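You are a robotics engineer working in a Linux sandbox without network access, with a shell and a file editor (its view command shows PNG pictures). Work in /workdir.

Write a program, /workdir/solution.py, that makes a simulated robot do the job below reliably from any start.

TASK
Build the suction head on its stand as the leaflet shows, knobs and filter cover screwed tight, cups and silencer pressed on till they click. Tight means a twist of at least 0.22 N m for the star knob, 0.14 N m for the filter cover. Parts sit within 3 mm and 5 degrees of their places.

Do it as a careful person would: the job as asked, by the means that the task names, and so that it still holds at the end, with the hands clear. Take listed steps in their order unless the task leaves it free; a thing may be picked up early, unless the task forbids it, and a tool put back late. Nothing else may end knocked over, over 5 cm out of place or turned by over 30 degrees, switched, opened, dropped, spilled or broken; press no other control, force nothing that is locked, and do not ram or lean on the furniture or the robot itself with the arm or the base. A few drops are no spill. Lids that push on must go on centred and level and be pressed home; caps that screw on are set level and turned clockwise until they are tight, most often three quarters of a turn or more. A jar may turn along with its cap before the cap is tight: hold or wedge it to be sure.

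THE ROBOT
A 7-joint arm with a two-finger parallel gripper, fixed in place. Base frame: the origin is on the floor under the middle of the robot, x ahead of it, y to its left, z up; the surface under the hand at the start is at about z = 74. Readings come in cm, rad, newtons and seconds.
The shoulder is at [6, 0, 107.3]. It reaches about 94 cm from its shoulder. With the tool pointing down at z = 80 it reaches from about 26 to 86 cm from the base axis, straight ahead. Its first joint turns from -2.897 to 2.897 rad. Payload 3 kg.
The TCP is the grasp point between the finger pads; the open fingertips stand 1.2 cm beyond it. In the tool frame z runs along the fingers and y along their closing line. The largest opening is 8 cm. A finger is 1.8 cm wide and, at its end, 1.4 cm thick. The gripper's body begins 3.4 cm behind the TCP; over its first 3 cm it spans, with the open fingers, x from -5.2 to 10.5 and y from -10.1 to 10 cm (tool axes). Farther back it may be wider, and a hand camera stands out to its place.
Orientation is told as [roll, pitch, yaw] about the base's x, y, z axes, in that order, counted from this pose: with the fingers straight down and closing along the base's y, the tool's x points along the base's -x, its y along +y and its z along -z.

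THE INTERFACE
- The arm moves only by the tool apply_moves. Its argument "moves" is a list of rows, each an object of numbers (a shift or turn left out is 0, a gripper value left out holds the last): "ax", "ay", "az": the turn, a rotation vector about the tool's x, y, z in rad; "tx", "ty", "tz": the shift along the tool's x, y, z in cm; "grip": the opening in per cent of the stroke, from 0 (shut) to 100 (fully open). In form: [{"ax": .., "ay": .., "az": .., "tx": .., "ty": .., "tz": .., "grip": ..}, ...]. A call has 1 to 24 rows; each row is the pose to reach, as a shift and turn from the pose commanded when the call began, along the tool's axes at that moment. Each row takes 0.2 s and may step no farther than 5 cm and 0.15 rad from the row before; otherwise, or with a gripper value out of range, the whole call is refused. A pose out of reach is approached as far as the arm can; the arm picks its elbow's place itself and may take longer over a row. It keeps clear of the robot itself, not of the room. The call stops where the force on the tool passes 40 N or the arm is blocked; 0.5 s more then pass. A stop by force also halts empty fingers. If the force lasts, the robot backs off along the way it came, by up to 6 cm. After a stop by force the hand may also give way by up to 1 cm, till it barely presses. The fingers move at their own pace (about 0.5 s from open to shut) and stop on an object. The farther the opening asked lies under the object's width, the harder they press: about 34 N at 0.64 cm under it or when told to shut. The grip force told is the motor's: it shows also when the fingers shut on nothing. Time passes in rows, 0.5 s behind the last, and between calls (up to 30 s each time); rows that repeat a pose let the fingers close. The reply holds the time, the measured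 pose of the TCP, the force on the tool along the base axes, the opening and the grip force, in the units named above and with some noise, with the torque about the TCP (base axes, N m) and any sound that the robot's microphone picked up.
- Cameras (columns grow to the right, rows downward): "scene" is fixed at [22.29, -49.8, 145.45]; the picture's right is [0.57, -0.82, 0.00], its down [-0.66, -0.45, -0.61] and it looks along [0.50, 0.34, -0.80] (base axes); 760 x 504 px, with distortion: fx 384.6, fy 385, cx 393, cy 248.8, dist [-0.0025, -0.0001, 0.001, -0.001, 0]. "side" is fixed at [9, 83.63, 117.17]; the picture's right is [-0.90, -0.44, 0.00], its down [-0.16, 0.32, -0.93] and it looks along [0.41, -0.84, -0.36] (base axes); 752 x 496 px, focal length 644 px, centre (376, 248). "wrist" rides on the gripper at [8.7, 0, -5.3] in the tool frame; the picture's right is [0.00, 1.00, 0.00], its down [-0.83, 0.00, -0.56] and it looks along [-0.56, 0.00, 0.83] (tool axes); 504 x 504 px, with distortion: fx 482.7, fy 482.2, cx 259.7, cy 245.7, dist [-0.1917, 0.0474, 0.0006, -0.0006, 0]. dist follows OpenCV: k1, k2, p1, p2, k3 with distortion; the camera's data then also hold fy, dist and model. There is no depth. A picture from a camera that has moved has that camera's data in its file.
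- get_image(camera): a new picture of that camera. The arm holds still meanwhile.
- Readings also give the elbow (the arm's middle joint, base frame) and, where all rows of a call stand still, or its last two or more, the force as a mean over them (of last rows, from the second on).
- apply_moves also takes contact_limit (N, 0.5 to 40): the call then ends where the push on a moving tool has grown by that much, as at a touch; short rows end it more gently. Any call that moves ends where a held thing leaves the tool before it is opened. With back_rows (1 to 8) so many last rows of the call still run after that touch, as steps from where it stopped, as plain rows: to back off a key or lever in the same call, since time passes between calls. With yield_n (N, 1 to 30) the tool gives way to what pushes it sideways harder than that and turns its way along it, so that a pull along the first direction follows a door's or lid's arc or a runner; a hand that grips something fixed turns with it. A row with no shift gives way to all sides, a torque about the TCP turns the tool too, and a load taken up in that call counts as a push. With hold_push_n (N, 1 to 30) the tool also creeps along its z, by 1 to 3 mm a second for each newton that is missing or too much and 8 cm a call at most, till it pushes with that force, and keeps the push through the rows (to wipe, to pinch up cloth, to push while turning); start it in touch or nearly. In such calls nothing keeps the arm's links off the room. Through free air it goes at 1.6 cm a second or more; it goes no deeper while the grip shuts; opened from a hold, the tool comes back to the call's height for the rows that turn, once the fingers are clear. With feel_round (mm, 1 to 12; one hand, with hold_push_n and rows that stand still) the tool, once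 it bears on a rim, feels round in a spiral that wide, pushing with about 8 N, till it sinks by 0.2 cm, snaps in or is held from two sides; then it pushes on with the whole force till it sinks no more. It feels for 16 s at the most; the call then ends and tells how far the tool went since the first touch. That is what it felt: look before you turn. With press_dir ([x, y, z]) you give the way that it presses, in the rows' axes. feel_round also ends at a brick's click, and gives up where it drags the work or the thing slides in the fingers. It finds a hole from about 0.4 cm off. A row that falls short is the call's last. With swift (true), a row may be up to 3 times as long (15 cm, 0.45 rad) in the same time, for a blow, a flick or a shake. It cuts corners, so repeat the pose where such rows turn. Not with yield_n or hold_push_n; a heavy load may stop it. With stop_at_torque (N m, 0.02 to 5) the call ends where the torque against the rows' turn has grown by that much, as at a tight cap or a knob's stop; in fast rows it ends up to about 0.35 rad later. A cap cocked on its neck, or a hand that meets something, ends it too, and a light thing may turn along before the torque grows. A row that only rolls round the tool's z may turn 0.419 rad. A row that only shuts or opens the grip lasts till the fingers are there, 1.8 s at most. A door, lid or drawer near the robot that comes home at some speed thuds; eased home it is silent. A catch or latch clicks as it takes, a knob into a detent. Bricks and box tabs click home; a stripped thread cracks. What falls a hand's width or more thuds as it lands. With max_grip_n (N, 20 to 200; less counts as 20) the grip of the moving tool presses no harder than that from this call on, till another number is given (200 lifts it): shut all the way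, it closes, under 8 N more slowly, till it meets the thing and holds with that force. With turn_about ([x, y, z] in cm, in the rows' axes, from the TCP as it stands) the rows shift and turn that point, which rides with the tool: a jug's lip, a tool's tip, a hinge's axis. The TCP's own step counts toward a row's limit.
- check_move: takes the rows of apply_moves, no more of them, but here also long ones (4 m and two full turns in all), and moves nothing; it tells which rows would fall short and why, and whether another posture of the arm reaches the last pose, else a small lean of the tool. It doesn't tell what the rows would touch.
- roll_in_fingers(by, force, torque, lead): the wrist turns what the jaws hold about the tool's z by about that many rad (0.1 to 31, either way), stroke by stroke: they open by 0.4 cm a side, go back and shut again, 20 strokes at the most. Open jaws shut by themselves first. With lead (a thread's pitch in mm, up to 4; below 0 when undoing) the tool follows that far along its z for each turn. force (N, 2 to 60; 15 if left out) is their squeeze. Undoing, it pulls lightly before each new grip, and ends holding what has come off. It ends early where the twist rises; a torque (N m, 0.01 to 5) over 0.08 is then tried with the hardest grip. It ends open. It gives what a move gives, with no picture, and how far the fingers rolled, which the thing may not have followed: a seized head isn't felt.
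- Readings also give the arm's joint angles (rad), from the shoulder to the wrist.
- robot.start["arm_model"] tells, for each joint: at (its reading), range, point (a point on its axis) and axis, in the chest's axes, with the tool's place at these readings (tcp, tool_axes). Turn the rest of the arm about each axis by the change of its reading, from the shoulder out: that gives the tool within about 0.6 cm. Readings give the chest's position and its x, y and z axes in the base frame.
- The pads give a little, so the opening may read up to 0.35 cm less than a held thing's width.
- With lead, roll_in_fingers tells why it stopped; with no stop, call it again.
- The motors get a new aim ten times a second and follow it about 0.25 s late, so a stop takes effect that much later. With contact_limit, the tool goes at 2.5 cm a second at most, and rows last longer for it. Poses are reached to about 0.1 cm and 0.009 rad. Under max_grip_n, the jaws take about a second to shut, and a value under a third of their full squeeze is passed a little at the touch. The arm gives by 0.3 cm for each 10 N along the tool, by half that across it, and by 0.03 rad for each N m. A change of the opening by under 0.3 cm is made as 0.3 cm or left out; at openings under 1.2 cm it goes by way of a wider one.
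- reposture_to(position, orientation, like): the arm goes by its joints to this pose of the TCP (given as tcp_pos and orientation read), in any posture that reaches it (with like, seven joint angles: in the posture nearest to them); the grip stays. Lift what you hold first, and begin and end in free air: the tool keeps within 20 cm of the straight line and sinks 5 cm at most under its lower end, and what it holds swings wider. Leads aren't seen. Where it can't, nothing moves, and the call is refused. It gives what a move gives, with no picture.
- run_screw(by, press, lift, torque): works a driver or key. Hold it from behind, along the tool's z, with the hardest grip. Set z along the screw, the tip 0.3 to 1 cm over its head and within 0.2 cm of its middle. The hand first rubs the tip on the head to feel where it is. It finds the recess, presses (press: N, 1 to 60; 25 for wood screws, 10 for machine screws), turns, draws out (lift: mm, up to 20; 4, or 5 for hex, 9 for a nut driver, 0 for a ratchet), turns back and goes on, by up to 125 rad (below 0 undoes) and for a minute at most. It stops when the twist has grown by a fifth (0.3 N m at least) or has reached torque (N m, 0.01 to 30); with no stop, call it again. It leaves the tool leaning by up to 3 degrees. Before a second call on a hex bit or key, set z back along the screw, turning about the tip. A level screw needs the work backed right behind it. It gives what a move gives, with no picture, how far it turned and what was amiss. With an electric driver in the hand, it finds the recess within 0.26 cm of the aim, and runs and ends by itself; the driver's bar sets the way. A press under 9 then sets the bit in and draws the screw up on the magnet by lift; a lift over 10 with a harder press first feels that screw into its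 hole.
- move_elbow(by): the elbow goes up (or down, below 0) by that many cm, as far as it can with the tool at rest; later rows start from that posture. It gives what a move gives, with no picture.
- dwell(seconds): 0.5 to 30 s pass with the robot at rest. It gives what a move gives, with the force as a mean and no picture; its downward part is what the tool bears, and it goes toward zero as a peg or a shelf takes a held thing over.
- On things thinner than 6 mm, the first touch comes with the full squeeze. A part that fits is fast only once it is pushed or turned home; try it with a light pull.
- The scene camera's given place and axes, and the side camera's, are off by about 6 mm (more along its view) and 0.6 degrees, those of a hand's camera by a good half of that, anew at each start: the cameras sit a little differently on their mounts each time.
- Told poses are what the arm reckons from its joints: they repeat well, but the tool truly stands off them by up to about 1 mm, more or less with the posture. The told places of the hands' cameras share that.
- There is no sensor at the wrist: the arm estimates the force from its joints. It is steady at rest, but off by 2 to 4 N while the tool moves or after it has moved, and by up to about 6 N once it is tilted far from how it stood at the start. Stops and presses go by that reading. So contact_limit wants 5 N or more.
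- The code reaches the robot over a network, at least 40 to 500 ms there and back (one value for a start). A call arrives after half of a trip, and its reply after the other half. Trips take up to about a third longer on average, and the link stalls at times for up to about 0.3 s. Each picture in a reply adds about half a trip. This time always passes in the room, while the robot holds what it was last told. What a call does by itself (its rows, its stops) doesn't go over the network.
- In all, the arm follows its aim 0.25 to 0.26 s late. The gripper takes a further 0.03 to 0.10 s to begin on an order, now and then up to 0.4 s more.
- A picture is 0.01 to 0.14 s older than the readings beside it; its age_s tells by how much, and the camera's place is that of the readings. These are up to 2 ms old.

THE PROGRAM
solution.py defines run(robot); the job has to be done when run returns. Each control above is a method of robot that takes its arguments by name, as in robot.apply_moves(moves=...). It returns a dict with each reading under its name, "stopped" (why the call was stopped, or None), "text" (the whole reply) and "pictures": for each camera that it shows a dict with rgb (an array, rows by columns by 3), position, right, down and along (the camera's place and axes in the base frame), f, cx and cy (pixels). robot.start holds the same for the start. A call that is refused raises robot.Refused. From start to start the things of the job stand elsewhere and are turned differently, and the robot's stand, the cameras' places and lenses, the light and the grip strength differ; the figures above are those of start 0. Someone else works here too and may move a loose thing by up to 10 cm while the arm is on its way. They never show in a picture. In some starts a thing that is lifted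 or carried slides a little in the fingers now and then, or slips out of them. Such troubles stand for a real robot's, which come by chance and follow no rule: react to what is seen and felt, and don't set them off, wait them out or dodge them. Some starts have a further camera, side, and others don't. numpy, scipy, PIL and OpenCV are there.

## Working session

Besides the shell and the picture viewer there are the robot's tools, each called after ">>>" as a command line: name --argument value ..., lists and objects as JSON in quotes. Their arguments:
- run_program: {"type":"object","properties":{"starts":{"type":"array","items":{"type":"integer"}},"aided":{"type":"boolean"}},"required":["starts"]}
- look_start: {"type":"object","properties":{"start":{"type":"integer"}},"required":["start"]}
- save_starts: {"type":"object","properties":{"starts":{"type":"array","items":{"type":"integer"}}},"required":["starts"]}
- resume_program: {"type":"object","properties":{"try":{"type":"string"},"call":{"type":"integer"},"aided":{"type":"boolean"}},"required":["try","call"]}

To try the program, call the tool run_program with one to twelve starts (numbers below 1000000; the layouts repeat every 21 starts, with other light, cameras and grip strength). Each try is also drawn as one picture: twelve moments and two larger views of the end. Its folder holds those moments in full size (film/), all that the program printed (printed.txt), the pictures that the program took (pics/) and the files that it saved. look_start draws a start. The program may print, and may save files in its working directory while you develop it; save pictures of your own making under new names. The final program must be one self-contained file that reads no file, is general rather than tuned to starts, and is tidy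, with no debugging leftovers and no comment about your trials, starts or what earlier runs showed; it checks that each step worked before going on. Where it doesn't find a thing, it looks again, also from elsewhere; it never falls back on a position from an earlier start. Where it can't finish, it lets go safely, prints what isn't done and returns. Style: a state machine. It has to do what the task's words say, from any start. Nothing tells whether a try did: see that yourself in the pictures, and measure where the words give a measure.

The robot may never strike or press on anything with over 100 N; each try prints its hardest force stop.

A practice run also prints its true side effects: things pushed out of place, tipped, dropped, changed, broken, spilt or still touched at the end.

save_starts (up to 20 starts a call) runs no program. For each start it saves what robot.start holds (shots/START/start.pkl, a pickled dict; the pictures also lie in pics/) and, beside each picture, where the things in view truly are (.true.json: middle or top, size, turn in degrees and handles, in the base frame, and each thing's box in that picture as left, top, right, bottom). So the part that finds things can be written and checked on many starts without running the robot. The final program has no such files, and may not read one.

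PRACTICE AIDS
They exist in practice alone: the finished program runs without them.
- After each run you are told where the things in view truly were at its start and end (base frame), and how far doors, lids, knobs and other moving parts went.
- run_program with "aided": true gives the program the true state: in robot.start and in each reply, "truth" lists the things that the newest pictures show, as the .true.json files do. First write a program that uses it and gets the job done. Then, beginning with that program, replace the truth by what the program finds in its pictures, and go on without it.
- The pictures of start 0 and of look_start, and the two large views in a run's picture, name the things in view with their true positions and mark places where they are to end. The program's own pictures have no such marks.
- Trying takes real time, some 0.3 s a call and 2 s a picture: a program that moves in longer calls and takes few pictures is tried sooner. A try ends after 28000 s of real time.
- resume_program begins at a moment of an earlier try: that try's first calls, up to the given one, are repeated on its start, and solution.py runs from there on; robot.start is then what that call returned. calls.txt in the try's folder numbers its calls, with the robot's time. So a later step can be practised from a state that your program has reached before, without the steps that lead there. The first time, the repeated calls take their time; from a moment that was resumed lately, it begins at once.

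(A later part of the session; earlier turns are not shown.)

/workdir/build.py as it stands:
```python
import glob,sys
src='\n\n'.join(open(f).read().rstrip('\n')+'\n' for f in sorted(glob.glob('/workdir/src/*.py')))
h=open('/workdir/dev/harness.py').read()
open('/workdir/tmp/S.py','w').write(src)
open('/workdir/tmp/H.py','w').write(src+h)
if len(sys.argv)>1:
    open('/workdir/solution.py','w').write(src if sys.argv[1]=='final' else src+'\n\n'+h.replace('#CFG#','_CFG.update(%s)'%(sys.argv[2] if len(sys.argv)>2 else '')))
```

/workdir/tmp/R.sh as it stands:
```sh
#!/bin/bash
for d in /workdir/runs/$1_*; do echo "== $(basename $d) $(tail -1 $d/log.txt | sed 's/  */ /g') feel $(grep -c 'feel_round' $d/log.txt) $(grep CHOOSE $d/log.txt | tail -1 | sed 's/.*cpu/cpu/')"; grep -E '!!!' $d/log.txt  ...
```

```bash
cd /workdir; cat src/d_vision2.py
```

```text
# ---------------------------------------------------------------- recognising parts

def flat(offsets):
    return np.pad(offsets, ((0, 0), (0, 1)))


def coils(spring, view, slide):
    """How well the stripes on a spring's near side suit its coils, from 0 to 1, at each slide in the picture."""
    turns = bearing(spring.pose.inv(view.pose.p)) + np.linspace(-0.8, 0.8, 5)[:, None]
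    heights = np.arange(0.25, 2.35, 0.1)
    points = np.stack(np.broadcast_arrays(0.67 * np.cos(turns), 0.67 * np.sin(turns), heights), -1)
    tone = np.sqrt(sample(view.photo.rgb, view.pixels(spring.pose(points)) + slide[:, None]).mean(3))
    tone -= tone.mean(2, keepdims=True)
    wave = np.exp(1j * (turns - 2 * np.pi * heights / COIL_PITCH))
    return np.sqrt(2) * np.abs((tone * wave).mean((1, 2))) / (tone.std((1, 2)) + 0.08)


def evidence(part, views, shifts=np.zeros((1, 3)), blockers=()):
    """For the part at each of shifts: how well its edges show, and how much of its tint lies inside and outside it."""
    total, weights = np.zeros((3, len(shifts))), 0.0
    for view in views:
        points, tangents = part.edges(view.pose.p)
        few = slice(None, None, len(points) // 100 + 1)
        points, tangents, (inner, outer) = points[few], tangents[few], part.probes(view.pose.p)
        seen = view.shows(np.vstack([points, inner, outer]), blockers)
        on_edge, inside, outside = np.split(seen, [len(points), len(points) + len(inner)])
        if on_edge.mean() > 0.15 and inside.any() and outside.any():
            slide = (view.pixels(part.middle + shifts) - view.pixels(part.middle))[:, None]
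            uv, normals = view.outline(points[on_edge], tangents[on_edge])
            edges = view.agreement(uv + slide, normals).mean(1)
            if part.kind is SPRING:
                edges += 0.75 * np.maximum(coils(part, view, slide) - edges, 0.0)
            tints = [sample(view.photo.tint(part.kind.tint), view.pixels(probes) + slide).mean(1)
                     for probes in (inner[inside], outer[outside])]
            total += on_edge.mean() ** 2 * np.array([edges, *tints])
            weights += on_edge.mean() ** 2
    return total / (weights + 0.05 * len(views) + 0.01)


def likeness(part, views, shifts=np.zeros((1, 3)), blockers=()):
    """How much the views look like the part at each of shifts, from 0 to 1.

    Right under the hand nothing looks pale, and glare can bleach brass, which then has only its crisp edges."""
    edges, inside, outside = evidence(part, views, shifts, blockers)
    shaded = part.kind.tint == "pale" and all(np.linalg.norm(view.pose.p - part.middle) < 20.0 for view in views)
    weight = 0.0 if shaded else 0.6 if part.kind.tint in COLOURS and part.kind is not COVER else 0.3
    score = np.maximum(edges, 0) ** (1 - weight) * np.maximum(inside - 0.6 * outside, 0) ** weight
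    return np.maximum(score, 2.0 * edges - 1.2) if part.kind.tint == "golden" else score


def slid(part, views, shifts, blockers=()):
    """The part at the best of shifts: (likeness, part)."""
    scores = likeness(part, views, shifts, blockers)
    return scores.max(), part.shifted(shifts[scores.argmax()])


def polished(part, views, blockers=(), propped=False):
    """A loose part fitted to the views, at its present tilt and height unless it is propped up: (likeness, part)."""
    spread = [0.3, 0.3, 0.15, 0.15, 0.15] if propped else [0.3, 0.3, 0.01, 1e-4, 1e-4]
    fitted = fit(part, views, spread + [1e-4 if part.standing and part.shape.round else 0.15], (4, 3, 3, 2), blockers)
    score, rough = (likeness(option, views, blockers=blockers)[0] for option in (fitted, part))
    return (score, fitted) if score > rough - 0.06 else (rough, part)


def relocated(part, views, reach, blockers=()):
    """A loose part found again within reach of where it was: (likeness, part)."""
    _, part = slid(part, views, flat(lattice(reach, 0.1)), blockers)
    propped = min(abs(np.degrees(part.tilt) - tilt) for tilt in part.kind.tilts) > 8
    return polished(part, views, blockers, propped)


def right_way_round(part, views):
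    """The part, or the same turned end for end if its two ends have like outlines and the views show that."""
    return max(part, part.flipped(), key=lambda end: outline_score(end, views)) if part.kind is SILENCER else part


def pinch(held):
    """The point of a held part that lies between the pads."""
    return min((held.pose([post, 0.0, held.kind.hold]) for post in held.kind.posts), key=np.linalg.norm)


def in_hand(held, tool, view):
    """A held part, given in the tool frame, after any slide or swivel that the view shows: (likeness, part).

    Its rounded corners make it look a little higher than it is, so only a clear difference counts."""
    expected, long = held.placed(tool), held.kind is ARM
    frame = Pose(turn_z(yaw_and_lean(tool.R)[0]), tool(pinch(held)))
    rises, best = np.arange(-1.6, 0.3, 0.05), (-np.inf, None)
    for pitch, yaw in itertools.product(np.arange(-12, 13) * 0.03, np.arange(-5, 6) * 0.035) if long else [(0.0, 0.0)]:
        swivel = turn(pitch * frame.R[:, 1]) @ turn(yaw * expected.pose.axis)
        option = expected.at(expected.pose.turned_about(frame.p, swivel))
        edges, inside, outside = evidence(option, [view], np.outer(rises, UP))
        colour = (inside - outside) * (held.kind.tint in COLOURS)
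        merits = edges + 0.5 * colour - 0.1 * np.abs(rises - 0.1) - 0.5 * abs(pitch)
        best = max(best, (merits.max(), option.shifted(rises[merits.argmax()] * UP)), key=first)
    spread = [0.08 if long else 0.01, 0.04, 0.2, 1e-4, 0.01 if long else 1e-4, 0.05 if held.kind.period else 1e-4]
    part = fit(best[1], [view], spread, (5, 5, 3, 2), frame=frame)
    score = max(likeness(part, [view])[0], evidence(part, [view])[0, 0])
    rise = (part.pose(held.pose.inv(pinch(held))) - frame.p)[2]
    return score, part.shifted(-UP * (rise if rise > -0.2 else 0.1)).placed(tool.inv)


def resting(kind, R, spot, level):
    """A part turned by R, with its middle over spot and its lowest point at that level."""
    middle = R @ kind.shape.middle
    return Part(kind, Pose(R, [spot[0] - middle[0], spot[1] - middle[1], level - (kind.shape.corners @ R[2]).min()]))


def attitudes(kind, tilt):
    """The turns of a kind of part that rests at that tilt."""
    if tilt % 180 == 0:
        yaws = np.arange(0, kind.period + 0.01, min(0.18, 0.7 / kind.shape.radius))
    else:
        period = np.pi if kind.two_way and tilt == 90 else 2 * np.pi
        yaws = np.arange(0, period, min(np.pi / 10, 0.8 / kind.shape.radius))
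    return [turn_z(yaw) @ turn([np.radians(tilt), 0.0, 0.0]) for yaw in yaws]


def outline_score(thing, views):
    """How much of a thing's edges the views bear out."""
    total = 0.0
    for view in views:
        points, tangents = thing.edges(view.pose.p)
        seen = view.shows(points)
        total += (view.agreement(*view.outline(points[seen], tangents[seen])) - 0.3).sum()
    return total


def best_views(views, point, count):
    """The views that show the surroundings of a point best."""
    around = point + flat(lattice(1.6, 0.8))
    merits = np.array([view.shows(around).mean() ** 2 / np.linalg.norm(view.pose.p - point) for view in views])
    return [views[i] for i in np.argsort(-merits)[:count] if merits[i] > 0]


def match(kind, views, spot, level, off_board):
    """The part of a kind that the views show best near a spot, which is so far off a board: (likeness, part)."""
    shifts, nudges = flat(lattice(1.3, 0.22)), flat(lattice(0.25, 0.08))
    levels = [level + rise for rise, near in ((0.0, off_board > -1.5), (BOARD_TOP, off_board < 1.7)) if near]
    best = (-1.0, None)
    for tilt in kind.tilts + kind.propped * bool(-1.5 < off_board < max(1.7, 0.8 * kind.shape.radius)):
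        propped = tilt in kind.propped
        tried = [slid(resting(kind, R, spot, level), views, shifts)
                 for R in attitudes(kind, tilt) for level in (levels[:1] if propped else levels)]
        for _, part in sorted(tried, key=first, reverse=True)[:2]:
            score, part = polished(slid(part, views, nudges)[1], views, propped=propped)
            best = max(best, (score - 0.02 * bool(tilt) - 0.03 * propped, part), key=first)
        if best[0] > 0.85:
            break
    return best[0], right_way_round(best[1], views)


def overlap(a, b):
    return min(a.distance(b.middle), b.distance(a.middle), np.linalg.norm(a.middle - b.middle) - 0.9) < 0.3


# ---------------------------------------------------------------- the bench

class Plan:
    """A grid on the table's plane, in the stand's axes."""

    CELL = 0.4

    def __init__(self, frame):
        self.frame = frame
        x, y = np.meshgrid(np.arange(-32, 50, self.CELL), np.arange(-70, 70, self.CELL), indexing="ij")
        self.points = frame(np.stack([x, y, 0 * x], -1))
        self.corner = np.array([x[0, 0], y[0, 0]])

    def index(self, points):
        """Column and row of the points' cells."""
        return ((self.frame.inv(points)[..., :2] - self.corner) / self.CELL)[..., ::-1]

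    def cells(self, points):
        """The same as rows and columns to index with."""
        return tuple(np.clip(self.index(points)[..., ::-1], 0, np.array(self.points.shape[:2]) - 1).astype(int).T)

    def peak(self, cells):
        return self.points.reshape(-1, 3)[cells.argmax()]

    def mean(self, views, images, height):
        """The mean of the views' images at each cell, lifted to that height; 0 where nothing is seen."""
        total, count = 0.0, 1e-6
        for view, image in zip(views, images):
            uv = view.pixels(self.points + height * UP)
            seen = sample(view.open, uv, cv2.INTER_NEAREST)
            total, count = total + seen * sample(image.astype(np.float32), uv), count + seen
        return (total / count).astype(np.float32)

    def disc(self, radius):
        size = 2 * int(radius / self.CELL + 0.5) + 1
        return cv2.getStructuringElement(cv2.MORPH_ELLIPSE, (size, size))

    def search(self, cells, yaws, pattern, allowed=1):
        """Where a pattern, given as weights over x and y, answers best to the cells: (score, pose)."""
        offsets = np.moveaxis(np.mgrid[-62:63, -62:63], 0, -1) * self.CELL
        best = (-np.inf, None)
        for yaw in yaws:
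            kernel = pattern(*np.moveaxis(offsets @ turn_z(yaw)[:2, :2], -1, 0))
            scores = cv2.filter2D(cells, -1, kernel, borderType=cv2.BORDER_CONSTANT) * allowed
            best = max(best, (scores.max(), Pose(self.frame.R @ turn_z(yaw), self.peak(scores))), key=first)
        return best


def share(mask):
    return mask / mask.sum()


def find_table(plan, views):
    """The cells of the table's top: from the stand outward, up to the first row or column that is hardly bare."""
    bare = plan.mean(views, [view.photo.bare for view in views], 0.0)
    column, row = plan.index(plan.frame.p).astype(int)

    def span(profile, middle):
        ends = np.concatenate([[0], np.flatnonzero(profile < 0.15), [len(profile)]])
        return slice(ends[ends < middle - 30].max() + 1, ends[ends > middle + 30].min())

    rows = span(bare[:, column - 130:column + 130].mean(1), row)
    table = np.zeros(bare.shape, np.uint8)
    table[rows, span(bare[rows].mean(0), column)] = 1
    return table


def find_leaflet(plan, views, table):
    """The leaflet, found by its foot: a long edge with plain table before it and print behind it."""
    def pattern(x, y):
        wide = np.abs(y) < LEAFLET.solids[0].half[1]
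        edge, behind, before = np.abs(x) < 0.3, (x > 1) & (x < 12), (x < -0.8) & (x > -3)
        return share(wide & edge) + share(wide & behind) - 2 * share(wide & before)

    busy = plan.mean(views, [view.photo.busy for view in views], 0.0)
    _, foot = plan.search(busy, np.arange(-0.6, 0.6, 0.015), pattern, cv2.erode(table, plan.disc(6.0), borderValue=0))
    leaflet = fit(Thing(LEAFLET, foot @ Pose(LEAFLET_LEAN)), views, [1, 1, 0.02, 1e-4, 1e-4, 0.03], (12, 6, 3))
    options = [leaflet.shifted(aside * leaflet.pose.R[:, 1]) for aside in np.arange(-8, 8, 0.15)]
    return options[np.sum([[outline_score(option, [view]) for option in options] for view in views], 0).argmax()]


def find_tray(shape, plan, views, dark, allowed):
    """The tray of that shape, where the plan is darker than round about; or None."""
    def pattern(x, y):
        outside = np.maximum(np.abs(x) - shape.solids[0].half[0], np.abs(y) - shape.solids[0].half[1])
        return share((outside < 0) & (outside > -2.5)) - share((outside > 0.2) & (outside < 1.8))

    score, pose = plan.search(dark, np.arange(0, np.pi, 0.05), pattern, allowed)
    if score < 0.2:
        return None
    near = best_views(views, pose.p, 5)
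    board = fit(Thing(Shape(shape.solids[0]), pose), near, [1, 1, 0.01, 1e-4, 1e-4, 0.1], (10, 5, 3, 2))
    trays = [Thing(shape, board.pose @ Pose(turn_z(yaw))) for yaw in (0.0, np.pi)]
    return max(trays, key=lambda tray: outline_score(tray, near))


def carve(plan, views, known):
    """Per cell, the height above which some view looked through to the bare table or to a known thing."""
    clear = [view.photo.bare | cv2.dilate(view.cover(known), np.ones((11, 11))) for view in views]
    ground = plan.mean(views, clear, 0.0) > 0.55
    heights = np.full(ground.shape, TALLEST, np.float32)
    for view, image in zip(views, clear):
        seen = sample(image & view.open, view.pixels(plan.points), cv2.INTER_NEAREST) & ground
        rise, (column, row) = view.pose.p[2] - plan.frame.p[2], plan.index(view.pose.p)
        for height in np.arange(0.0, min(TALLEST, rise - 3.0), 1.0):
            s = 1 - height / rise
            shrink = np.array([[s, 0, (1 - s) * column], [0, s, (1 - s) * row]])
            free = cv2.warpAffine(seen * 255, shrink, seen.shape[::-1]) > 250
            heights[free] = np.minimum(heights[free], height)
    return heights


class Bench:
    """What is known of the table and of everything on it."""

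    def __init__(self, stand, views, seats):
        self.stand, self.seats = stand, seats
        self.level = stand.pose.p[2]
        self.plan = Plan(stand.pose)
        self.table = find_table(self.plan, views)
        self.leaflet = find_leaflet(self.plan, views, self.table)
        self.trays, self.loose, self.guesses, self.doubts, self.clutter = [], [], [], [], np.zeros((0, 3))
        self.missed = []        # parts that were not there when the hand came for them

    @property
    def boards(self):
        return [self.stand] + self.trays

    @property
    def fitted(self):
        return [seat.part for seat in self.seats if seat.part]

    def carrier(self, seat):
        if seat.carrier is None:
            return self.stand
        return seat.carrier.part or self.seated(seat.carrier, seat.carrier.home)

    def seated(self, seat, height):
        """A seat's part with its foot at that height."""
        return Part(seat.kind, self.carrier(seat).pose @ Pose(p=[seat.x, seat.y, height]))

    def lacks(self, kind):
        """Whether fewer loose parts of a kind are clearly seen than there are empty seats for them."""
        empty = sum(seat.kind is kind and not seat.part for seat in self.seats)
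        return sum(part.kind is kind and part not in self.guesses for part in self.loose) < empty

    def times_missed(self, part):
        return sum(other.kind is part.kind and overlap(part, other) for other in self.missed)

    def open_table(self, margin):
        """The cells that lie so far inside the table's edges, and not under the leaflet."""
        x, y, z = np.moveaxis(self.leaflet.pose.inv(self.plan.points), -1, 0)
        covered = (np.abs(y) < LEAFLET.solids[0].half[1] + 0.5) & (x > -1.0) & (z < 8.5)
        return cv2.erode(self.table, self.plan.disc(margin)) * ~covered

    def finished_head(self):
        return [seat.part or self.seated(seat, seat.home) for seat in self.seats]

    def room(self, parts=None):
        """The room with these loose parts in it, or with all."""
        things = [*self.boards, self.leaflet, *self.fitted, *(self.loose if parts is None else parts)]
        cloud = np.vstack([self.clutter] + [thing.skin() for thing in things])
        on_boards = np.min([board.off_board(cloud) for board in self.boards], axis=0) < 0.01
        cloud = cloud[~on_boards | (cloud[:, 2] > self.level + BOARD_TOP + 0.1)]
        return Room(self.level, self.boards, np.vstack([cloud] + [board.board_rim() for board in self.boards]))

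    def study(self, views):
        """Finds the trays, the parts that are still to be fitted, and whatever else stands on the table."""
        views = [view.without([self.leaflet]) for view in views]
        around = [view.without([Thing(Shape(*STAND.solids[1:]), self.stand.pose)] + self.fitted) for view in views]
        self.trays, self.loose, self.guesses, self.doubts = [], [], [], []
        self.find_trays(around)
        self.find_parts((ARM, CUP), around, np.zeros(self.table.shape))
        _, labels, stats, _ = cv2.connectedComponentsWithStats((self.clutter_heights(views) > 0).astype(np.uint8))
        bulky = (labels > 0) & (stats[labels, 4] * Plan.CELL ** 2 > 35.0)
        self.find_parts((SILENCER, EJECTOR, COLLAR, COVER, KNOB, FILTER, SPRING), around,
                        cv2.dilate(bulky.astype(np.uint8), self.plan.disc(0.8)))
        solid = self.clutter_heights(views)[::2, ::2, None] >= np.arange(1.0, TALLEST, 0.8)
        row, column, layer = np.nonzero(solid & ~ndimage.binary_erosion(solid))
        self.clutter = self.plan.points[2 * row, 2 * column] + np.outer(1.0 + 0.8 * layer, UP)

    def find_trays(self, views):
        dark = self.plan.mean(views, (-np.log(np.clip(view.photo.hsv()[2], 0.4, 1.5)) for view in views), BOARD_TOP)
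        allowed = cv2.erode(self.table, self.plan.disc(5.0))
        for shape in TRAYS:
            allowed[self.boards[-1].off_board(self.plan.points) < 4.0] = 0
            self.trays += filter(None, [find_tray(shape, self.plan, views, dark, allowed)])

    def find_parts(self, kinds, views, doubtful):
        """Adds the missing parts of these kinds to the loose ones; doubtful are the cells that bulky things take up."""
        wanted = [seat.kind for seat in self.seats if not seat.part]
        unexplained, sure, found = [1 - view.traced(self.boards) for view in views], self.loose, []
        for kind in filter(wanted.count, kinds):
            unexplained = [mask & (1 - cv2.dilate(view.cover(sure), np.ones((7, 7))))
                           for view, mask in zip(views, unexplained)]
            scored = self.candidates(kind, wanted.count(kind), views, unexplained, doubtful)
            sure = [part for score, part in scored[:wanted.count(kind)] if score > 0.65]
            found += [(score - 0.1 * max(0, self.times_missed(part) - 1), part) for score, part in scored]
        for score, part in sorted(found, key=first, reverse=True):
            if part.kind in wanted and not any(overlap(part, other) for other in self.loose):
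                if score > LEAST_GUESS:
                    wanted.remove(part.kind)
                    self.loose.append(part)
                if score < LEAST_LIKENESS:
                    self.guesses.append(part)
                if score > 0.2 and (score < 0.62 or part.tilt > 0.1):
                    self.doubts.append(part.middle)

    def clues(self, kind, views, unexplained):
        """Per cell in reach, how much of a kind's tint shows there; long grey lines are edges of other things."""
        plan, grey = self.plan, kind.tint not in COLOURS
        images = (view.photo.tint(kind.tint) * mask * (view.photo.busy if grey else 1.0)
                  for view, mask in zip(views, unexplained))
        clues = plan.mean(views, images, 1.0 + 0.3 * kind.shape.middle[2])
        if grey:
            clues -= np.maximum(*(ndimage.grey_opening(clues, line) for line in ((1, 21), (21, 1))))
        return clues * self.open_table(0.8) * (np.linalg.norm(plan.points[..., :2], axis=2) < 98.0)

    def candidates(self, kind, count, views, unexplained, doubtful):
        """Scored parts of a kind, the best first, wherever its tint shows in the views."""
        plan, disc = self.plan, self.plan.disc(min(kind.shape.radius, 2.0) - 0.3)
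        clues = self.clues(kind, views, unexplained) * (1 - 0.85 * doubtful)
        clues = cv2.GaussianBlur(cv2.filter2D(clues, -1, share(disc)), (0, 0), 1.0)
        found, good_clues, faintest = [], [], 0.02
        while len(found) < count + 16 and clues.max() > faintest:
            clue, spot, doubt = clues.max(), plan.peak(clues), doubtful.flat[clues.argmax()]
            if kind is ARM:
                labels = cv2.connectedComponents((clues > 0.7 * clue).astype(np.uint8))[1]
                patch = labels == labels.flat[clues.argmax()]
                spot = plan.points[patch].mean(0)
                clues[cv2.dilate(patch.astype(np.uint8), plan.disc(1.2)) > 0] = 0
            clues[np.linalg.norm(plan.points - spot, axis=2) < 1.8] = 0
            off_board = min(board.off_board(spot) for board in self.boards)
            score, part = match(kind, best_views(views, spot + UP, 4), spot, self.level, off_board)
            found.append((score - 0.15 * doubt, part))
            if found[-1][0] > 0.55 and not any(overlap(part, other) for _, other in found[:-1]):
                good_clues.append(clue)
                faintest = 0.5 * clue if len(good_clues) == count else faintest
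                clues[part.distance(plan.points + UP) < 1.0] = 0
        return sorted(found, key=first, reverse=True)

    def clutter_heights(self, views):
        """Per cell, the height of whatever stands on the table and is not known otherwise."""
        plan = self.plan
        heights = carve(plan, views, self.boards + self.fitted + self.loose) * self.open_table(2.0)
        for thing in [self.stand] + self.loose:
            heights[thing.distance(plan.points + UP) < 1.5] = 0
        return cv2.morphologyEx(heights, cv2.MORPH_OPEN, plan.disc(0.8))

    def space(self, part):
        """Per cell, how far the table is bare all round, once the head is built and leaving out one part."""
        plan, free = self.plan, cv2.erode(self.table, self.plan.disc(max(3.0, 0.5 * part.shape.radius)), borderValue=0)
        cloud = self.room([other for other in self.loose if other is not part] + self.finished_head()).cloud
        free[plan.cells(cloud)] = 0
        for board in self.boards:
            free[board.off_board(plan.points) < 0] = 0
        return cv2.distanceTransform(free, cv2.DIST_L2, 5) * plan.CELL

    def parking_spots(self, part, shun=None):
        """Places on the bare table where there is room to set a part down and take it again, the best first."""
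        plan, space = self.plan, self.space(part)
        reach = np.linalg.norm(plan.points[..., :2], axis=2)
        way = np.linalg.norm(plan.points - part.middle, axis=2)
        merit = np.minimum(space, 9.0) - 0.05 * way - 0.3 * np.maximum(np.abs(reach - 55) - 10, 0)
        merit[(space < min(part.shape.radius, 3.5) + 1.5) | (reach > 76)] = -np.inf
        if shun is not None:
            merit[np.linalg.norm(plan.points - shun, axis=2) < 16.0 + part.shape.radius] = -np.inf
        spots = []
        while len(spots) < 12 and np.isfinite(merit.max()):
            spots.append(plan.peak(merit))
            merit[np.linalg.norm(plan.points - spots[-1], axis=2) < 5.0] = -np.inf
        return spots
```

```bash
cd /workdir; diff -r src tmp/src_032 && python3 build.py dev "most=10, keep_study=False"; grep -n "most" dev/harness.py | head; df -h /workdir | tail -1; free -m
```

```text
5:_CFG = dict(resume=None, stop_after=None, most=None)
94:    if _CFG['most']: MOST_SETBACKS = _CFG['most']
/dev/vda        252G   18G   64G  22% /
               total        used        free      shared  buff/cache   available
Mem:            3984         397        3476          13         371        3586
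Swap:              0           0           0
```

>>> run_program --starts '[120,121,122,123,124,125,126,127,128]'

```text
start 120: the program ran to its end; ended at 1560 s after 715 calls; force stops 0; side effects: none; picture: runs/033_start120/film.png
truly, at the start (base frame, cm): cross arm middle [44.5, 25.0, 77.1], turned -141.0 degrees; plunger spring middle [31.2, 34.3, 75.3], turned -145.0 degrees; brass collar middle [23.8, 49.9, 75.5], turned 128.0 degrees; plunger spring middle [13.5, 70.0, 75.3], turned 54.0 degrees; brass collar middle [7.7, 52.1, 74.5], turned -112.0 degrees; cross arm middle [87.1, 20.4, 77.1], turned -148.0 degrees; plunger spring middle [31.7, 63.5, 76.3], turned 46.0 degrees; brass collar middle [35.3, 25.9, 74.5], turned 162.0 degrees; plunger spring middle [15.7, 73.4, 75.3], turned 133.0 degrees; brass collar middle [27.9, 41.3, 74.5], turned -138.0 degrees; filter element middle [56.2, 28.6, 75.5], turned -22.0 degrees; vacuum ejector middle [57.2, 1.6, 76.1], turned 88.0 degrees; star knob middle [87.9, 8.5, 75.2], turned -122.0 degrees; bellows cup middle [39.6, 72.6, 75.3], turned 10.0 degrees; bellows cup middle [33.5, 48.7, 75.3], turned 170.0 degrees; star knob middle [55.7, 18.0, 75.2], turned -164.0 degrees
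truly, at the end (base frame, cm): cross arm middle [52.7, 33.6, 84.1], turned -45.0 degrees; plunger spring middle [48.1, 29.0, 83.9], turned -174.0 degrees; brass collar middle [34.6, 42.5, 85.7], turned 128.0 degrees; plunger spring middle [34.6, 42.5, 83.9], turned 43.0 degrees; brass collar middle [43.8, 51.7, 85.7], turned -154.0 degrees; cross arm middle [39.2, 47.1, 84.1], turned 135.0 degrees; plunger spring middle [57.2, 38.2, 83.9], turned -31.0 degrees; brass collar middle [57.3, 38.2, 85.7], turned 140.0 degrees; plunger spring middle [43.9, 51.6, 83.9], turned 104.0 degrees; brass collar middle [48.1, 28.9, 85.7], turned -134.0 degrees; filter element middle [44.2, 42.1, 83.3], turned 53.0 degrees; vacuum ejector middle [48.4, 37.8, 83.1], turned 119.0 degrees; star knob middle [39.2, 47.0, 83.4], turned -111.0 degrees; bellows cup middle [57.3, 38.2, 87.6], turned -4.0 degrees; bellows cup middle [43.9, 51.6, 87.6], turned -40.0 degrees; star knob middle [52.7, 33.6, 83.4], turned 156.0 degrees
The suction head is built.

start 121: the program ran to its end; ended at 1943 s after 876 calls; force stops 0; side effects: none; picture: runs/033_start121/film.png
truly, at the start (base frame, cm): cross arm middle [60.3, 20.7, 77.1], turned -36.0 degrees; plunger spring middle [45.1, 33.9, 76.3], turned 65.0 degrees; brass collar middle [5.1, 53.5, 74.5], turned 91.0 degrees; plunger spring middle [16.4, 54.7, 76.3], turned 120.0 degrees; brass collar middle [38.2, 32.1, 74.5], turned 77.0 degrees; cross arm middle [65.6, 17.8, 77.1], turned -45.0 degrees; plunger spring middle [17.0, 65.0, 75.3], turned 29.0 degrees; brass collar middle [18.5, 41.1, 74.5], turned 28.0 degrees; plunger spring middle [26.0, 73.0, 75.3], turned 105.0 degrees; brass collar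 middle [21.2, 48.0, 75.5], turned 8.0 degrees; filter element middle [66.1, -4.1, 75.5], turned -177.0 degrees; vacuum ejector middle [76.9, -9.1, 76.1], turned 100.0 degrees; star knob middle [78.1, 8.1, 76.2], turned -87.0 degrees; bellows cup middle [39.8, 36.8, 75.4], turned 62.0 degrees; bellows cup middle [11.1, 48.7, 75.3], turned -145.0 degrees; star knob middle [91.2, 8.9, 75.2], turned -26.0 degrees
truly, at the end (base frame, cm): cross arm middle [42.8, 43.5, 84.1], turned -46.0 degrees; plunger spring middle [51.6, 25.5, 83.9], turned 124.0 degrees; brass collar middle [47.4, 48.1, 85.7], turned 45.0 degrees; plunger spring middle [60.8, 34.8, 83.9], turned 60.0 degrees; brass collar middle [51.7, 25.5, 85.7], turned 17.0 degrees; cross arm middle [56.2, 30.1, 84.1], turned -45.0 degrees; plunger spring middle [47.4, 48.1, 83.9], turned -16.0 degrees; brass collar middle [60.9, 34.7, 85.7], turned -16.0 degrees; plunger spring middle [38.1, 39.0, 83.9], turned 32.0 degrees; brass collar middle [38.2, 39.0, 85.7], turned -15.0 degrees; filter element middle [47.8, 38.6, 83.3], turned -131.0 degrees; vacuum ejector middle [52.0, 34.3, 83.1], turned 146.0 degrees; star knob middle [56.2, 30.1, 83.4], turned -128.0 degrees; bellows cup middle [47.4, 48.1, 87.6], turned 116.0 degrees; bellows cup middle [38.2, 39.0, 87.6], turned -176.0 degrees; star knob middle [42.8, 43.5, 83.4], turned -20.0 degrees
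Setback in grasp: the fingers did not get the silencer right
The suction head is built.

start 122: the program ran to its end; ended at 2016 s after 988 calls; force stops 1, the hardest at 40 N; side effects: none; picture: runs/033_start122/film.png
truly, at the start (base frame, cm): cross arm middle [27.7, 25.9, 77.1], turned -6.0 degrees; plunger spring middle [59.6, 38.8, 75.3], turned -154.0 degrees; brass collar middle [42.6, 57.3, 75.5], turned -145.0 degrees; plunger spring middle [49.7, 29.7, 76.3], turned 96.0 degrees; brass collar middle [42.0, 41.8, 74.5], turned -73.0 degrees; cross arm middle [40.3, -20.4, 77.1], turned 85.0 degrees; plunger spring middle [37.8, 39.7, 75.3], turned 178.0 degrees; brass collar middle [48.7, 64.7, 75.5], turned 67.0 degrees; plunger spring middle [43.6, 79.7, 75.3], turned 137.0 degrees; brass collar middle [49.1, 55.6, 75.5], turned 148.0 degrees; filter element middle [31.3, 9.8, 75.5], turned 109.0 degrees; vacuum ejector middle [36.3, 22.5, 76.1], turned 126.0 degrees; star knob middle [60.3, 22.3, 75.2], turned -78.0 degrees; bellows cup middle [29.7, 44.3, 75.3], turned 1.0 degrees; bellows cup middle [58.2, 44.8, 75.3], turned 19.0 degrees; star knob middle [40.5, 13.6, 75.2], turned -147.0 degrees
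truly, at the end (base frame, cm): cross arm middle [46.0, 21.5, 84.1], turned -90.0 degrees; plunger spring middle [52.6, 21.5, 83.9], turned -154.0 degrees; brass collar middle [39.5, 40.4, 85.7], turned -174.0 degrees; plunger spring middle [39.5, 21.5, 83.9], turned 127.0 degrees; brass collar middle [39.6, 21.5, 85.7], turned 122.0 degrees; cross arm middle [46.0, 40.5, 84.1], turned 91.0 degrees; plunger spring middle [39.5, 40.4, 83.9], turned -120.0 degrees; brass collar middle [52.4, 40.6, 85.7], turned 37.0 degrees; plunger spring middle [52.4, 40.6, 83.9], turned -57.0 degrees; brass collar middle [52.5, 21.5, 85.7], turned 119.0 degrees; filter element middle [46.0, 33.5, 83.3], turned 139.0 degrees; vacuum ejector middle [46.0, 27.5, 83.1], turned 95.0 degrees; star knob middle [46.0, 40.5, 83.4], turned -104.0 degrees; bellows cup middle [52.5, 21.5, 87.6], turned 3.0 degrees; bellows cup middle [39.5, 21.5, 87.6], turned 64.0 degrees; star knob middle [46.0, 21.5, 83.4], turned 124.0 degrees
Setback in align: the cup sits badly in the fingers
The suction head is built.

start 123: the program ran to its end; ended at 1935 s after 923 calls; force stops 0; side effects: none; picture: runs/033_start123/film.png
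truly, at the start (base frame, cm): cross arm middle [76.0, 12.9, 77.1], turned 146.0 degrees; plunger spring middle [24.7, 45.7, 76.3], turned -59.0 degrees; brass collar middle [27.4, 32.6, 74.5], turned -96.0 degrees; plunger spring middle [56.7, 34.6, 74.7], turned 39.0 degrees; brass collar middle [49.0, 15.1, 74.5], turned 48.0 degrees; cross arm middle [79.1, -16.2, 77.1], turned 63.0 degrees; plunger spring middle [59.4, 47.8, 75.3], turned 28.0 degrees; brass collar middle [32.0, 44.5, 75.5], turned 145.0 degrees; plunger spring middle [20.4, 47.3, 75.3], turned -91.0 degrees; brass collar middle [41.3, 68.3, 74.5], turned 4.0 degrees; filter element middle [87.8, 2.9, 76.5], turned -9.0 degrees; vacuum ejector middle [51.8, 9.6, 76.1], turned 136.0 degrees; star knob middle [65.4, 15.2, 75.2], turned 173.0 degrees; bellows cup middle [33.4, 63.2, 75.3], turned -55.0 degrees; bellows cup middle [46.4, 22.6, 75.3], turned -75.0 degrees; star knob middle [91.0, -8.5, 75.2], turned 138.0 degrees
truly, at the end (base frame, cm): cross arm middle [53.4, 32.9, 84.1], turned 135.0 degrees; plunger spring middle [71.5, 24.0, 83.9], turned -164.0 degrees; brass collar middle [71.5, 24.0, 85.7], turned -127.0 degrees; plunger spring middle [58.0, 37.5, 83.9], turned 25.0 degrees; brass collar middle [62.3, 14.9, 85.7], turned 34.0 degrees; cross arm middle [66.8, 19.4, 84.1], turned -45.0 degrees; plunger spring middle [62.2, 14.9, 83.9], turned 10.0 degrees; brass collar middle [48.8, 28.2, 85.7], turned 115.0 degrees; plunger spring middle [48.8, 28.3, 83.9], turned -166.0 degrees; brass collar middle [58.1, 37.5, 85.7], turned -33.0 degrees; filter element middle [58.3, 27.9, 83.3], turned 20.0 degrees; vacuum ejector middle [62.6, 23.7, 83.1], turned 136.0 degrees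; star knob middle [66.8, 19.4, 83.4], turned 67.0 degrees; bellows cup middle [48.8, 28.3, 87.6], turned -86.0 degrees; bellows cup middle [62.2, 14.9, 87.6], turned 14.0 degrees; star knob middle [53.4, 32.9, 83.4], turned -143.0 degrees
The suction head is built.

start 124: the program ran to its end; ended at 1747 s after 844 calls; force stops 0; side effects: none; picture: runs/033_start124/film.png
truly, at the start (base frame, cm): cross arm middle [72.1, 4.3, 77.1], turned 140.0 degrees; plunger spring middle [11.3, 81.4, 75.3], turned 55.0 degrees; brass collar middle [31.2, 52.2, 74.5], turned 73.0 degrees; plunger spring middle [27.3, 47.1, 75.3], turned -153.0 degrees; brass collar middle [31.4, 63.1, 75.5], turned 28.0 degrees; cross arm middle [54.4, 3.7, 77.1], turned 34.0 degrees; brass collar middle [37.5, 79.8, 74.5], turned -149.0 degrees; plunger spring middle [32.1, 81.4, 75.3], turned -30.0 degrees; brass collar middle [27.9, 77.9, 74.5], turned 96.0 degrees; filter element middle [30.3, 36.3, 75.5], turned -12.0 degrees; vacuum ejector middle [53.7, 15.9, 76.1], turned -153.0 degrees; star knob middle [49.1, 21.0, 75.2], turned -6.0 degrees; bellows cup middle [16.1, 70.9, 76.3], turned -43.0 degrees; bellows cup middle [9.4, 50.1, 75.3], turned -27.0 degrees; star knob middle [73.8, 18.8, 76.2], turned -39.0 degrees; bellows cup middle [21.7, 55.5, 76.3], turned -89.0 degrees
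truly, at the end (base frame, cm): cross arm middle [35.7, 50.5, 84.1], turned 135.0 degrees; plunger spring middle [31.1, 45.9, 83.9], turned 26.0 degrees; brass collar middle [44.5, 32.6, 85.7], turned 168.0 degrees; plunger spring middle [44.5, 32.5, 83.9], turned -71.0 degrees; brass collar middle [53.7, 41.8, 85.7], turned -17.0 degrees; cross arm middle [49.1, 37.1, 84.1], turned 135.0 degrees; plunger spring middle [53.7, 41.8, 83.9], turned 97.0 degrees; brass collar middle [40.3, 55.1, 85.7], turned -46.0 degrees; plunger spring middle [40.3, 55.1, 83.9], turned -28.0 degrees; brass collar middle [31.2, 45.9, 85.7], turned 96.0 degrees; filter element middle [40.7, 45.6, 83.3], turned -14.0 degrees; vacuum ejector middle [44.9, 41.4, 83.1], turned -153.0 degrees; star knob middle [49.1, 37.1, 83.4], turned -99.0 degrees; bellows cup middle [31.1, 45.9, 87.6], turned 1.0 degrees; bellows cup middle [53.7, 41.7, 87.6], turned -72.0 degrees; star knob middle [35.7, 50.6, 83.4], turned -23.0 degrees
Setback in approach: the spring is not where it was
The suction head is built.

start 125: the program ran to its end; ended at 2200 s after 959 calls; force stops 0; side effects: none; picture: runs/033_start125/film.png
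truly, at the start (base frame, cm): cross arm middle [54.5, -19.2, 77.1], turned 85.0 degrees; plunger spring middle [40.6, -6.9, 75.3], turned 63.0 degrees; brass collar middle [35.6, 25.9, 75.0], turned 83.0 degrees; plunger spring middle [47.9, -7.9, 76.3], turned 71.0 degrees; brass collar middle [65.6, 12.6, 74.5], turned 173.0 degrees; cross arm middle [68.3, -34.3, 77.1], turned 156.0 degrees; plunger spring middle [63.5, 13.2, 74.7], turned -178.0 degrees; brass collar middle [56.2, 16.7, 75.5], turned -92.0 degrees; plunger spring middle [66.3, 27.7, 75.3], turned 171.0 degrees; brass collar middle [65.4, -0.8, 74.5], turned 53.0 degrees; filter element middle [48.9, -31.6, 75.5], turned 145.0 degrees; vacuum ejector middle [54.7, -14.2, 75.1], turned 1.0 degrees; star knob middle [33.6, -51.6, 75.2], turned -138.0 degrees; bellows cup middle [45.9, 6.9, 75.3], turned -173.0 degrees; bellows cup middle [39.8, 36.8, 75.5], turned 20.0 degrees; star knob middle [45.1, -56.5, 75.2], turned 176.0 degrees
truly, at the end (base frame, cm): cross arm middle [51.0, 5.5, 84.1], turned 90.0 degrees; plunger spring middle [57.5, -13.5, 83.9], turned -118.0 degrees; brass collar middle [57.5, 5.6, 85.7], turned 77.0 degrees; plunger spring middle [44.5, -13.4, 83.9], turned 96.0 degrees; brass collar middle [57.5, -13.5, 85.7], turned 174.0 degrees; cross arm middle [51.0, -13.5, 84.1], turned -90.0 degrees; plunger spring middle [57.6, 5.5, 83.9], turned -144.0 degrees; brass collar middle [44.5, 5.5, 85.7], turned -3.0 degrees; plunger spring middle [44.4, 5.6, 83.9], turned 158.0 degrees; brass collar middle [44.5, -13.5, 85.7], turned 39.0 degrees; filter element middle [51.0, -1.4, 83.3], turned -124.0 degrees; vacuum ejector middle [51.0, -7.5, 83.1], turned -120.0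 degrees; star knob middle [51.0, -13.5, 83.4], turned -140.0 degrees; bellows cup middle [44.5, 5.5, 87.6], turned -156.0 degrees; bellows cup middle [44.5, -13.5, 87.6], turned -56.0 degrees; star knob middle [51.0, 5.5, 83.4], turned -157.0 degrees
Setback in reach_in: the fingers met something on the way to the spring
The suction head is built.

start 126: the program ran to its end; ended at 1811 s after 954 calls; force stops 0; side effects: none; picture: runs/033_start126/film.png
truly, at the start (base frame, cm): cross arm middle [53.2, -24.3, 77.1], turned -172.0 degrees; plunger spring middle [68.1, 3.4, 75.3], turned -61.0 degrees; brass collar middle [62.1, -4.6, 74.5], turned 174.0 degrees; plunger spring middle [63.3, -8.4, 75.3], turned -64.0 degrees; brass collar middle [50.3, 27.1, 75.5], turned -159.0 degrees; cross arm middle [38.5, -19.8, 77.1], turned -26.0 degrees; plunger spring middle [64.0, 0.7, 75.3], turned -39.0 degrees; brass collar middle [31.9, 10.5, 74.5], turned -159.0 degrees; plunger spring middle [33.3, 31.3, 75.3], turned -165.0 degrees; brass collar middle [69.8, -3.6, 74.5], turned 110.0 degrees; filter element middle [45.0, -45.4, 76.5], turned 89.0 degrees; vacuum ejector middle [58.9, -22.8, 76.1], turned -158.0 degrees; star knob middle [63.5, -51.2, 75.2], turned 18.0 degrees; bellows cup middle [56.8, 28.5, 76.3], turned -151.0 degrees; bellows cup middle [69.6, 26.1, 75.3], turned 77.0 degrees; star knob middle [42.7, -54.7, 75.2], turned 109.0 degrees
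truly, at the end (base frame, cm): cross arm middle [51.1, 5.5, 84.1], turned -90.0 degrees; plunger spring middle [44.6, 5.6, 83.9], turned -34.0 degrees; brass collar middle [44.6, -13.5, 85.7], turned 144.0 degrees; plunger spring middle [44.6, -13.6, 83.9], turned -83.0 degrees; brass collar middle [57.5, 5.5, 85.7], turned -153.0 degrees; cross arm middle [51.1, -13.5, 84.1], turned 90.0 degrees; plunger spring middle [57.6, -13.4, 83.9], turned 144.0 degrees; brass collar middle [44.6, 5.5, 85.7], turned -174.0 degrees; plunger spring middle [57.6, 5.5, 83.9], turned -53.0 degrees; brass collar middle [57.5, -13.4, 85.7], turned 91.0 degrees; filter element middle [51.0, -1.4, 83.3], turned 136.0 degrees; vacuum ejector middle [51.0, -7.5, 83.1], turned -173.0 degrees; star knob middle [51.0, -13.5, 83.4], turned -8.0 degrees; bellows cup middle [57.6, -13.4, 87.6], turned 102.0 degrees; bellows cup middle [44.6, -13.5, 87.6], turned 34.0 degrees; star knob middle [51.0, 5.5, 83.4], turned 171.0 degrees
Setback in carry: the star knob has slipped out
Setback in carry: the spring has slipped out
Setback in approach: the arm fell short (None)
The suction head is built.

start 127: the program ran to its end; ended at 1507 s after 778 calls; force stops 1, the hardest at 40 N; side effects: none; picture: runs/033_start127/film.png
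truly, at the start (base frame, cm): cross arm middle [44.5, 28.4, 77.1], turned -152.0 degrees; plunger spring middle [44.7, 58.3, 75.3], turned -64.0 degrees; brass collar middle [19.3, 74.9, 74.5], turned -4.0 degrees; plunger spring middle [35.0, 27.1, 75.3], turned 61.0 degrees; brass collar middle [9.8, 70.6, 74.5], turned -100.0 degrees; cross arm middle [60.7, 34.7, 77.1], turned -57.0 degrees; plunger spring middle [57.9, 45.8, 75.3], turned 53.0 degrees; brass collar middle [43.0, 79.0, 74.5], turned -175.0 degrees; plunger spring middle [47.9, 64.9, 75.3], turned 120.0 degrees; brass collar middle [20.7, 53.1, 75.5], turned -121.0 degrees; filter element middle [49.2, 16.2, 75.5], turned -8.0 degrees; vacuum ejector middle [52.2, 12.3, 76.1], turned 117.0 degrees; star knob middle [75.5, 3.0, 75.2], turned 179.0 degrees; bellows cup middle [10.8, 56.5, 76.3], turned -132.0 degrees; bellows cup middle [26.7, 38.5, 75.3], turned -17.0 degrees; star knob middle [58.3, 22.0, 75.2], turned -107.0 degrees
truly, at the end (base frame, cm): cross arm middle [52.7, 33.6, 84.1], turned -44.0 degrees; plunger spring middle [48.2, 28.9, 83.9], turned -84.0 degrees; brass collar middle [57.3, 38.2, 85.7], turned -43.0 degrees; plunger spring middle [34.6, 42.5, 83.9], turned 76.0 degrees; brass collar middle [34.5, 42.4, 85.7], turned -130.0 degrees; cross arm middle [39.2, 47.0, 84.1], turned 135.0 degrees; plunger spring middle [57.2, 38.2, 83.9], turned 42.0 degrees; brass collar middle [43.8, 51.7, 85.7], turned -86.0 degrees; plunger spring middle [43.8, 51.6, 83.9], turned 135.0 degrees; brass collar middle [48.2, 28.9, 85.7], turned -135.0 degrees; filter element middle [44.2, 42.0, 83.3], turned 69.0 degrees; vacuum ejector middle [48.4, 37.9, 83.1], turned 162.0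 degrees; star knob middle [39.2, 47.0, 83.4], turned -135.0 degrees; bellows cup middle [43.8, 51.6, 87.6], turned -144.0 degrees; bellows cup middle [57.3, 38.3, 87.6], turned -45.0 degrees; star knob middle [52.7, 33.6, 83.4], turned 125.0 degrees
The suction head is built.

start 128: the program ran to its end; ended at 2213 s after 1016 calls; force stops 1, the hardest at 40 N; side effects: none; picture: runs/033_start128/film.png
truly, at the start (base frame, cm): cross arm middle [38.0, 35.4, 77.1], turned 33.0 degrees; plunger spring middle [36.2, 24.0, 75.3], turned 68.0 degrees; brass collar middle [41.7, 77.2, 74.5], turned -140.0 degrees; plunger spring middle [32.0, 45.8, 75.3], turned -96.0 degrees; brass collar middle [41.4, 52.2, 74.5], turned -120.0 degrees; cross arm middle [50.7, 22.0, 77.1], turned -95.0 degrees; plunger spring middle [44.0, 55.5, 75.3], turned -173.0 degrees; brass collar middle [28.3, 70.9, 75.5], turned -47.0 degrees; plunger spring middle [6.9, 54.1, 75.3], turned 90.0 degrees; brass collar middle [63.1, 45.9, 74.5], turned -38.0 degrees; filter element middle [68.7, 11.7, 76.5], turned 32.0 degrees; vacuum ejector middle [56.7, 12.3, 76.1], turned -93.0 degrees; star knob middle [81.7, 3.2, 75.2], turned 44.0 degrees; bellows cup middle [26.6, 46.6, 75.5], turned -149.0 degrees; bellows cup middle [43.0, 65.1, 75.3], turned -127.0 degrees; star knob middle [80.7, 43.4, 75.2], turned -142.0 degrees
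truly, at the end (base frame, cm): cross arm middle [52.7, 33.5, 84.1], turned -45.0 degrees; plunger spring middle [57.3, 38.2, 83.9], turned 69.0 degrees; brass collar middle [43.8, 51.6, 85.7], turned -12.0 degrees; plunger spring middle [48.0, 28.9, 83.9], turned 49.0 degrees; brass collar middle [34.5, 42.5, 85.7], turned -101.0 degrees; cross arm middle [39.2, 47.0, 84.1], turned -45.0 degrees; plunger spring middle [43.9, 51.5, 83.9], turned 140.0 degrees; brass collar middle [57.3, 38.1, 85.7], turned -124.0 degrees; plunger spring middle [34.6, 42.5, 83.9], turned 60.0 degrees; brass collar middle [48.1, 28.9, 85.7], turned -33.0 degrees; filter element middle [44.1, 42.1, 83.3], turned 48.0 degrees; vacuum ejector middle [48.4, 37.8, 83.1], turned -123.0 degrees; star knob middle [52.7, 33.6, 83.4], turned 13.0 degrees; bellows cup middle [43.8, 51.6, 87.6], turned -63.0 degrees; bellows cup middle [34.6, 42.4, 87.6], turned -141.0 degrees; star knob middle [39.2, 47.0, 83.4], turned -119.0 degrees
Setback in align: the cross arm does not go on as it is held
The suction head is built.
```

```bash
cd /workdir; bash tmp/R.sh 033; for s in 122 127 128; do echo == $s; grep -n "passed its limit" runs/033_start$s/log.txt | cut -c1-200; done; for s in 120 121 122 123 124 125 126 127 128; do echo $s thuds $(grep -c -i thud runs/033_start$s/log.txt) snaps $(grep -c "heard: snap" runs/033_start$s/log.txt); done
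```

```text
== 033_start120  715 1559.9 END 20 setbacks 0 turned [np.float64(19.2), np.float64(38.8), np.float64(38.4)] feel 5 cpu 113 mem 291
== 033_start121  876 1942.4 END 20 setbacks 1 turned [np.float64(19.3), np.float64(38.7), np.float64(38.8)] feel 4 cpu 182 mem 321
 209 512.8 !!! grasp Setback('the fingers did not get the silencer right') 
== 033_start122  988 2015.7 END 20 setbacks 1 turned [np.float64(19.1), np.float64(38.6), np.float64(38.9)] feel 7 cpu 244 mem 304
 903 1863.3 !!! align Setback('the cup sits badly in the fingers') 
== 033_start123  923 1934.8 END 20 setbacks 0 turned [np.float64(19.3), np.float64(38.9), np.float64(38.9)] feel 5 cpu 301 mem 323
== 033_start124  844 1746.2 END 20 setbacks 1 turned [np.float64(19.2), np.float64(38.7), np.float64(38.6)] feel 5 cpu 198 mem 297
 525 1149.8 !!! approach Setback('the spring is not where it was') 
== 033_start125  959 2200.0 END 20 setbacks 1 turned [np.float64(19.3), np.float64(38.9), np.float64(38.5)] feel 6 cpu 408 mem 327
 129 377.4 !!! reach_in Setback('the fingers met something on the way to the spring') 
== 033_start126  954 1810.7 END 20 setbacks 3 turned [np.float64(19.1), np.float64(38.6), np.float64(38.9)] feel 5 cpu 186 mem 315
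 364 721.9 !!! carry Setback('the star knob has slipped out') 
 603 1187.4 !!! carry Setback('the spring has slipped out') 
 862 1649.6 !!! approach Setback('the arm fell short (None)') 
== 033_start127  778 1506.4 END 20 setbacks 0 turned [np.float64(19.4), np.float64(38.6), np.float64(38.6)] feel 4 cpu 109 mem 304
== 033_start128 1016 2212.6 END 20 setbacks 1 turned [np.float64(19.2), np.float64(39.2), np.float64(38.6)] feel 7 cpu 180 mem 305
 358 790.1 !!! align Setback('the cross arm does not go on as it is held') 
== 122
1176: 899 1857.4       . apply 1  [58.24 11.97 76.88] F [ 0. -0.  3.] Mz 0.07 w 2.49 g 0 q [ 0.1  0.5  0.1  2.2 -0.2  0.4  0.6] row 1: the force on the tool passed its limit at 40 N (the readings are 
== 127
150: 134  299.4       . apply 1  [44.11 41.88 85.02] F [-0. -0. -2.] Mz 0.10 w 4.47 g 0 q [ 1.6  0.5 -0.7  2.1  0.6  0.7  1. ] row 1: the force on the tool passed its limit at 40 N (the readings are f
== 128
248: 206  512.9       . apply 1  [44.11 41.95 84.7 ] F [-0.  0.  1.] Mz -0.03 w 4.75 g 0 q [ 1.1  0.4 -0.3  2.2  0.2  0.6  1.2] row 1: the force on the tool passed its limit at 40 N (the readings are 
120 thuds 0 snaps 6
121 thuds 0 snaps 5
122 thuds 0 snaps 6
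123 thuds 0 snaps 6
124 thuds 0 snaps 5
125 thuds 0 snaps 5
126 thuds 1 snaps 5
127 thuds 0 snaps 5
128 thuds 0 snaps 5
```

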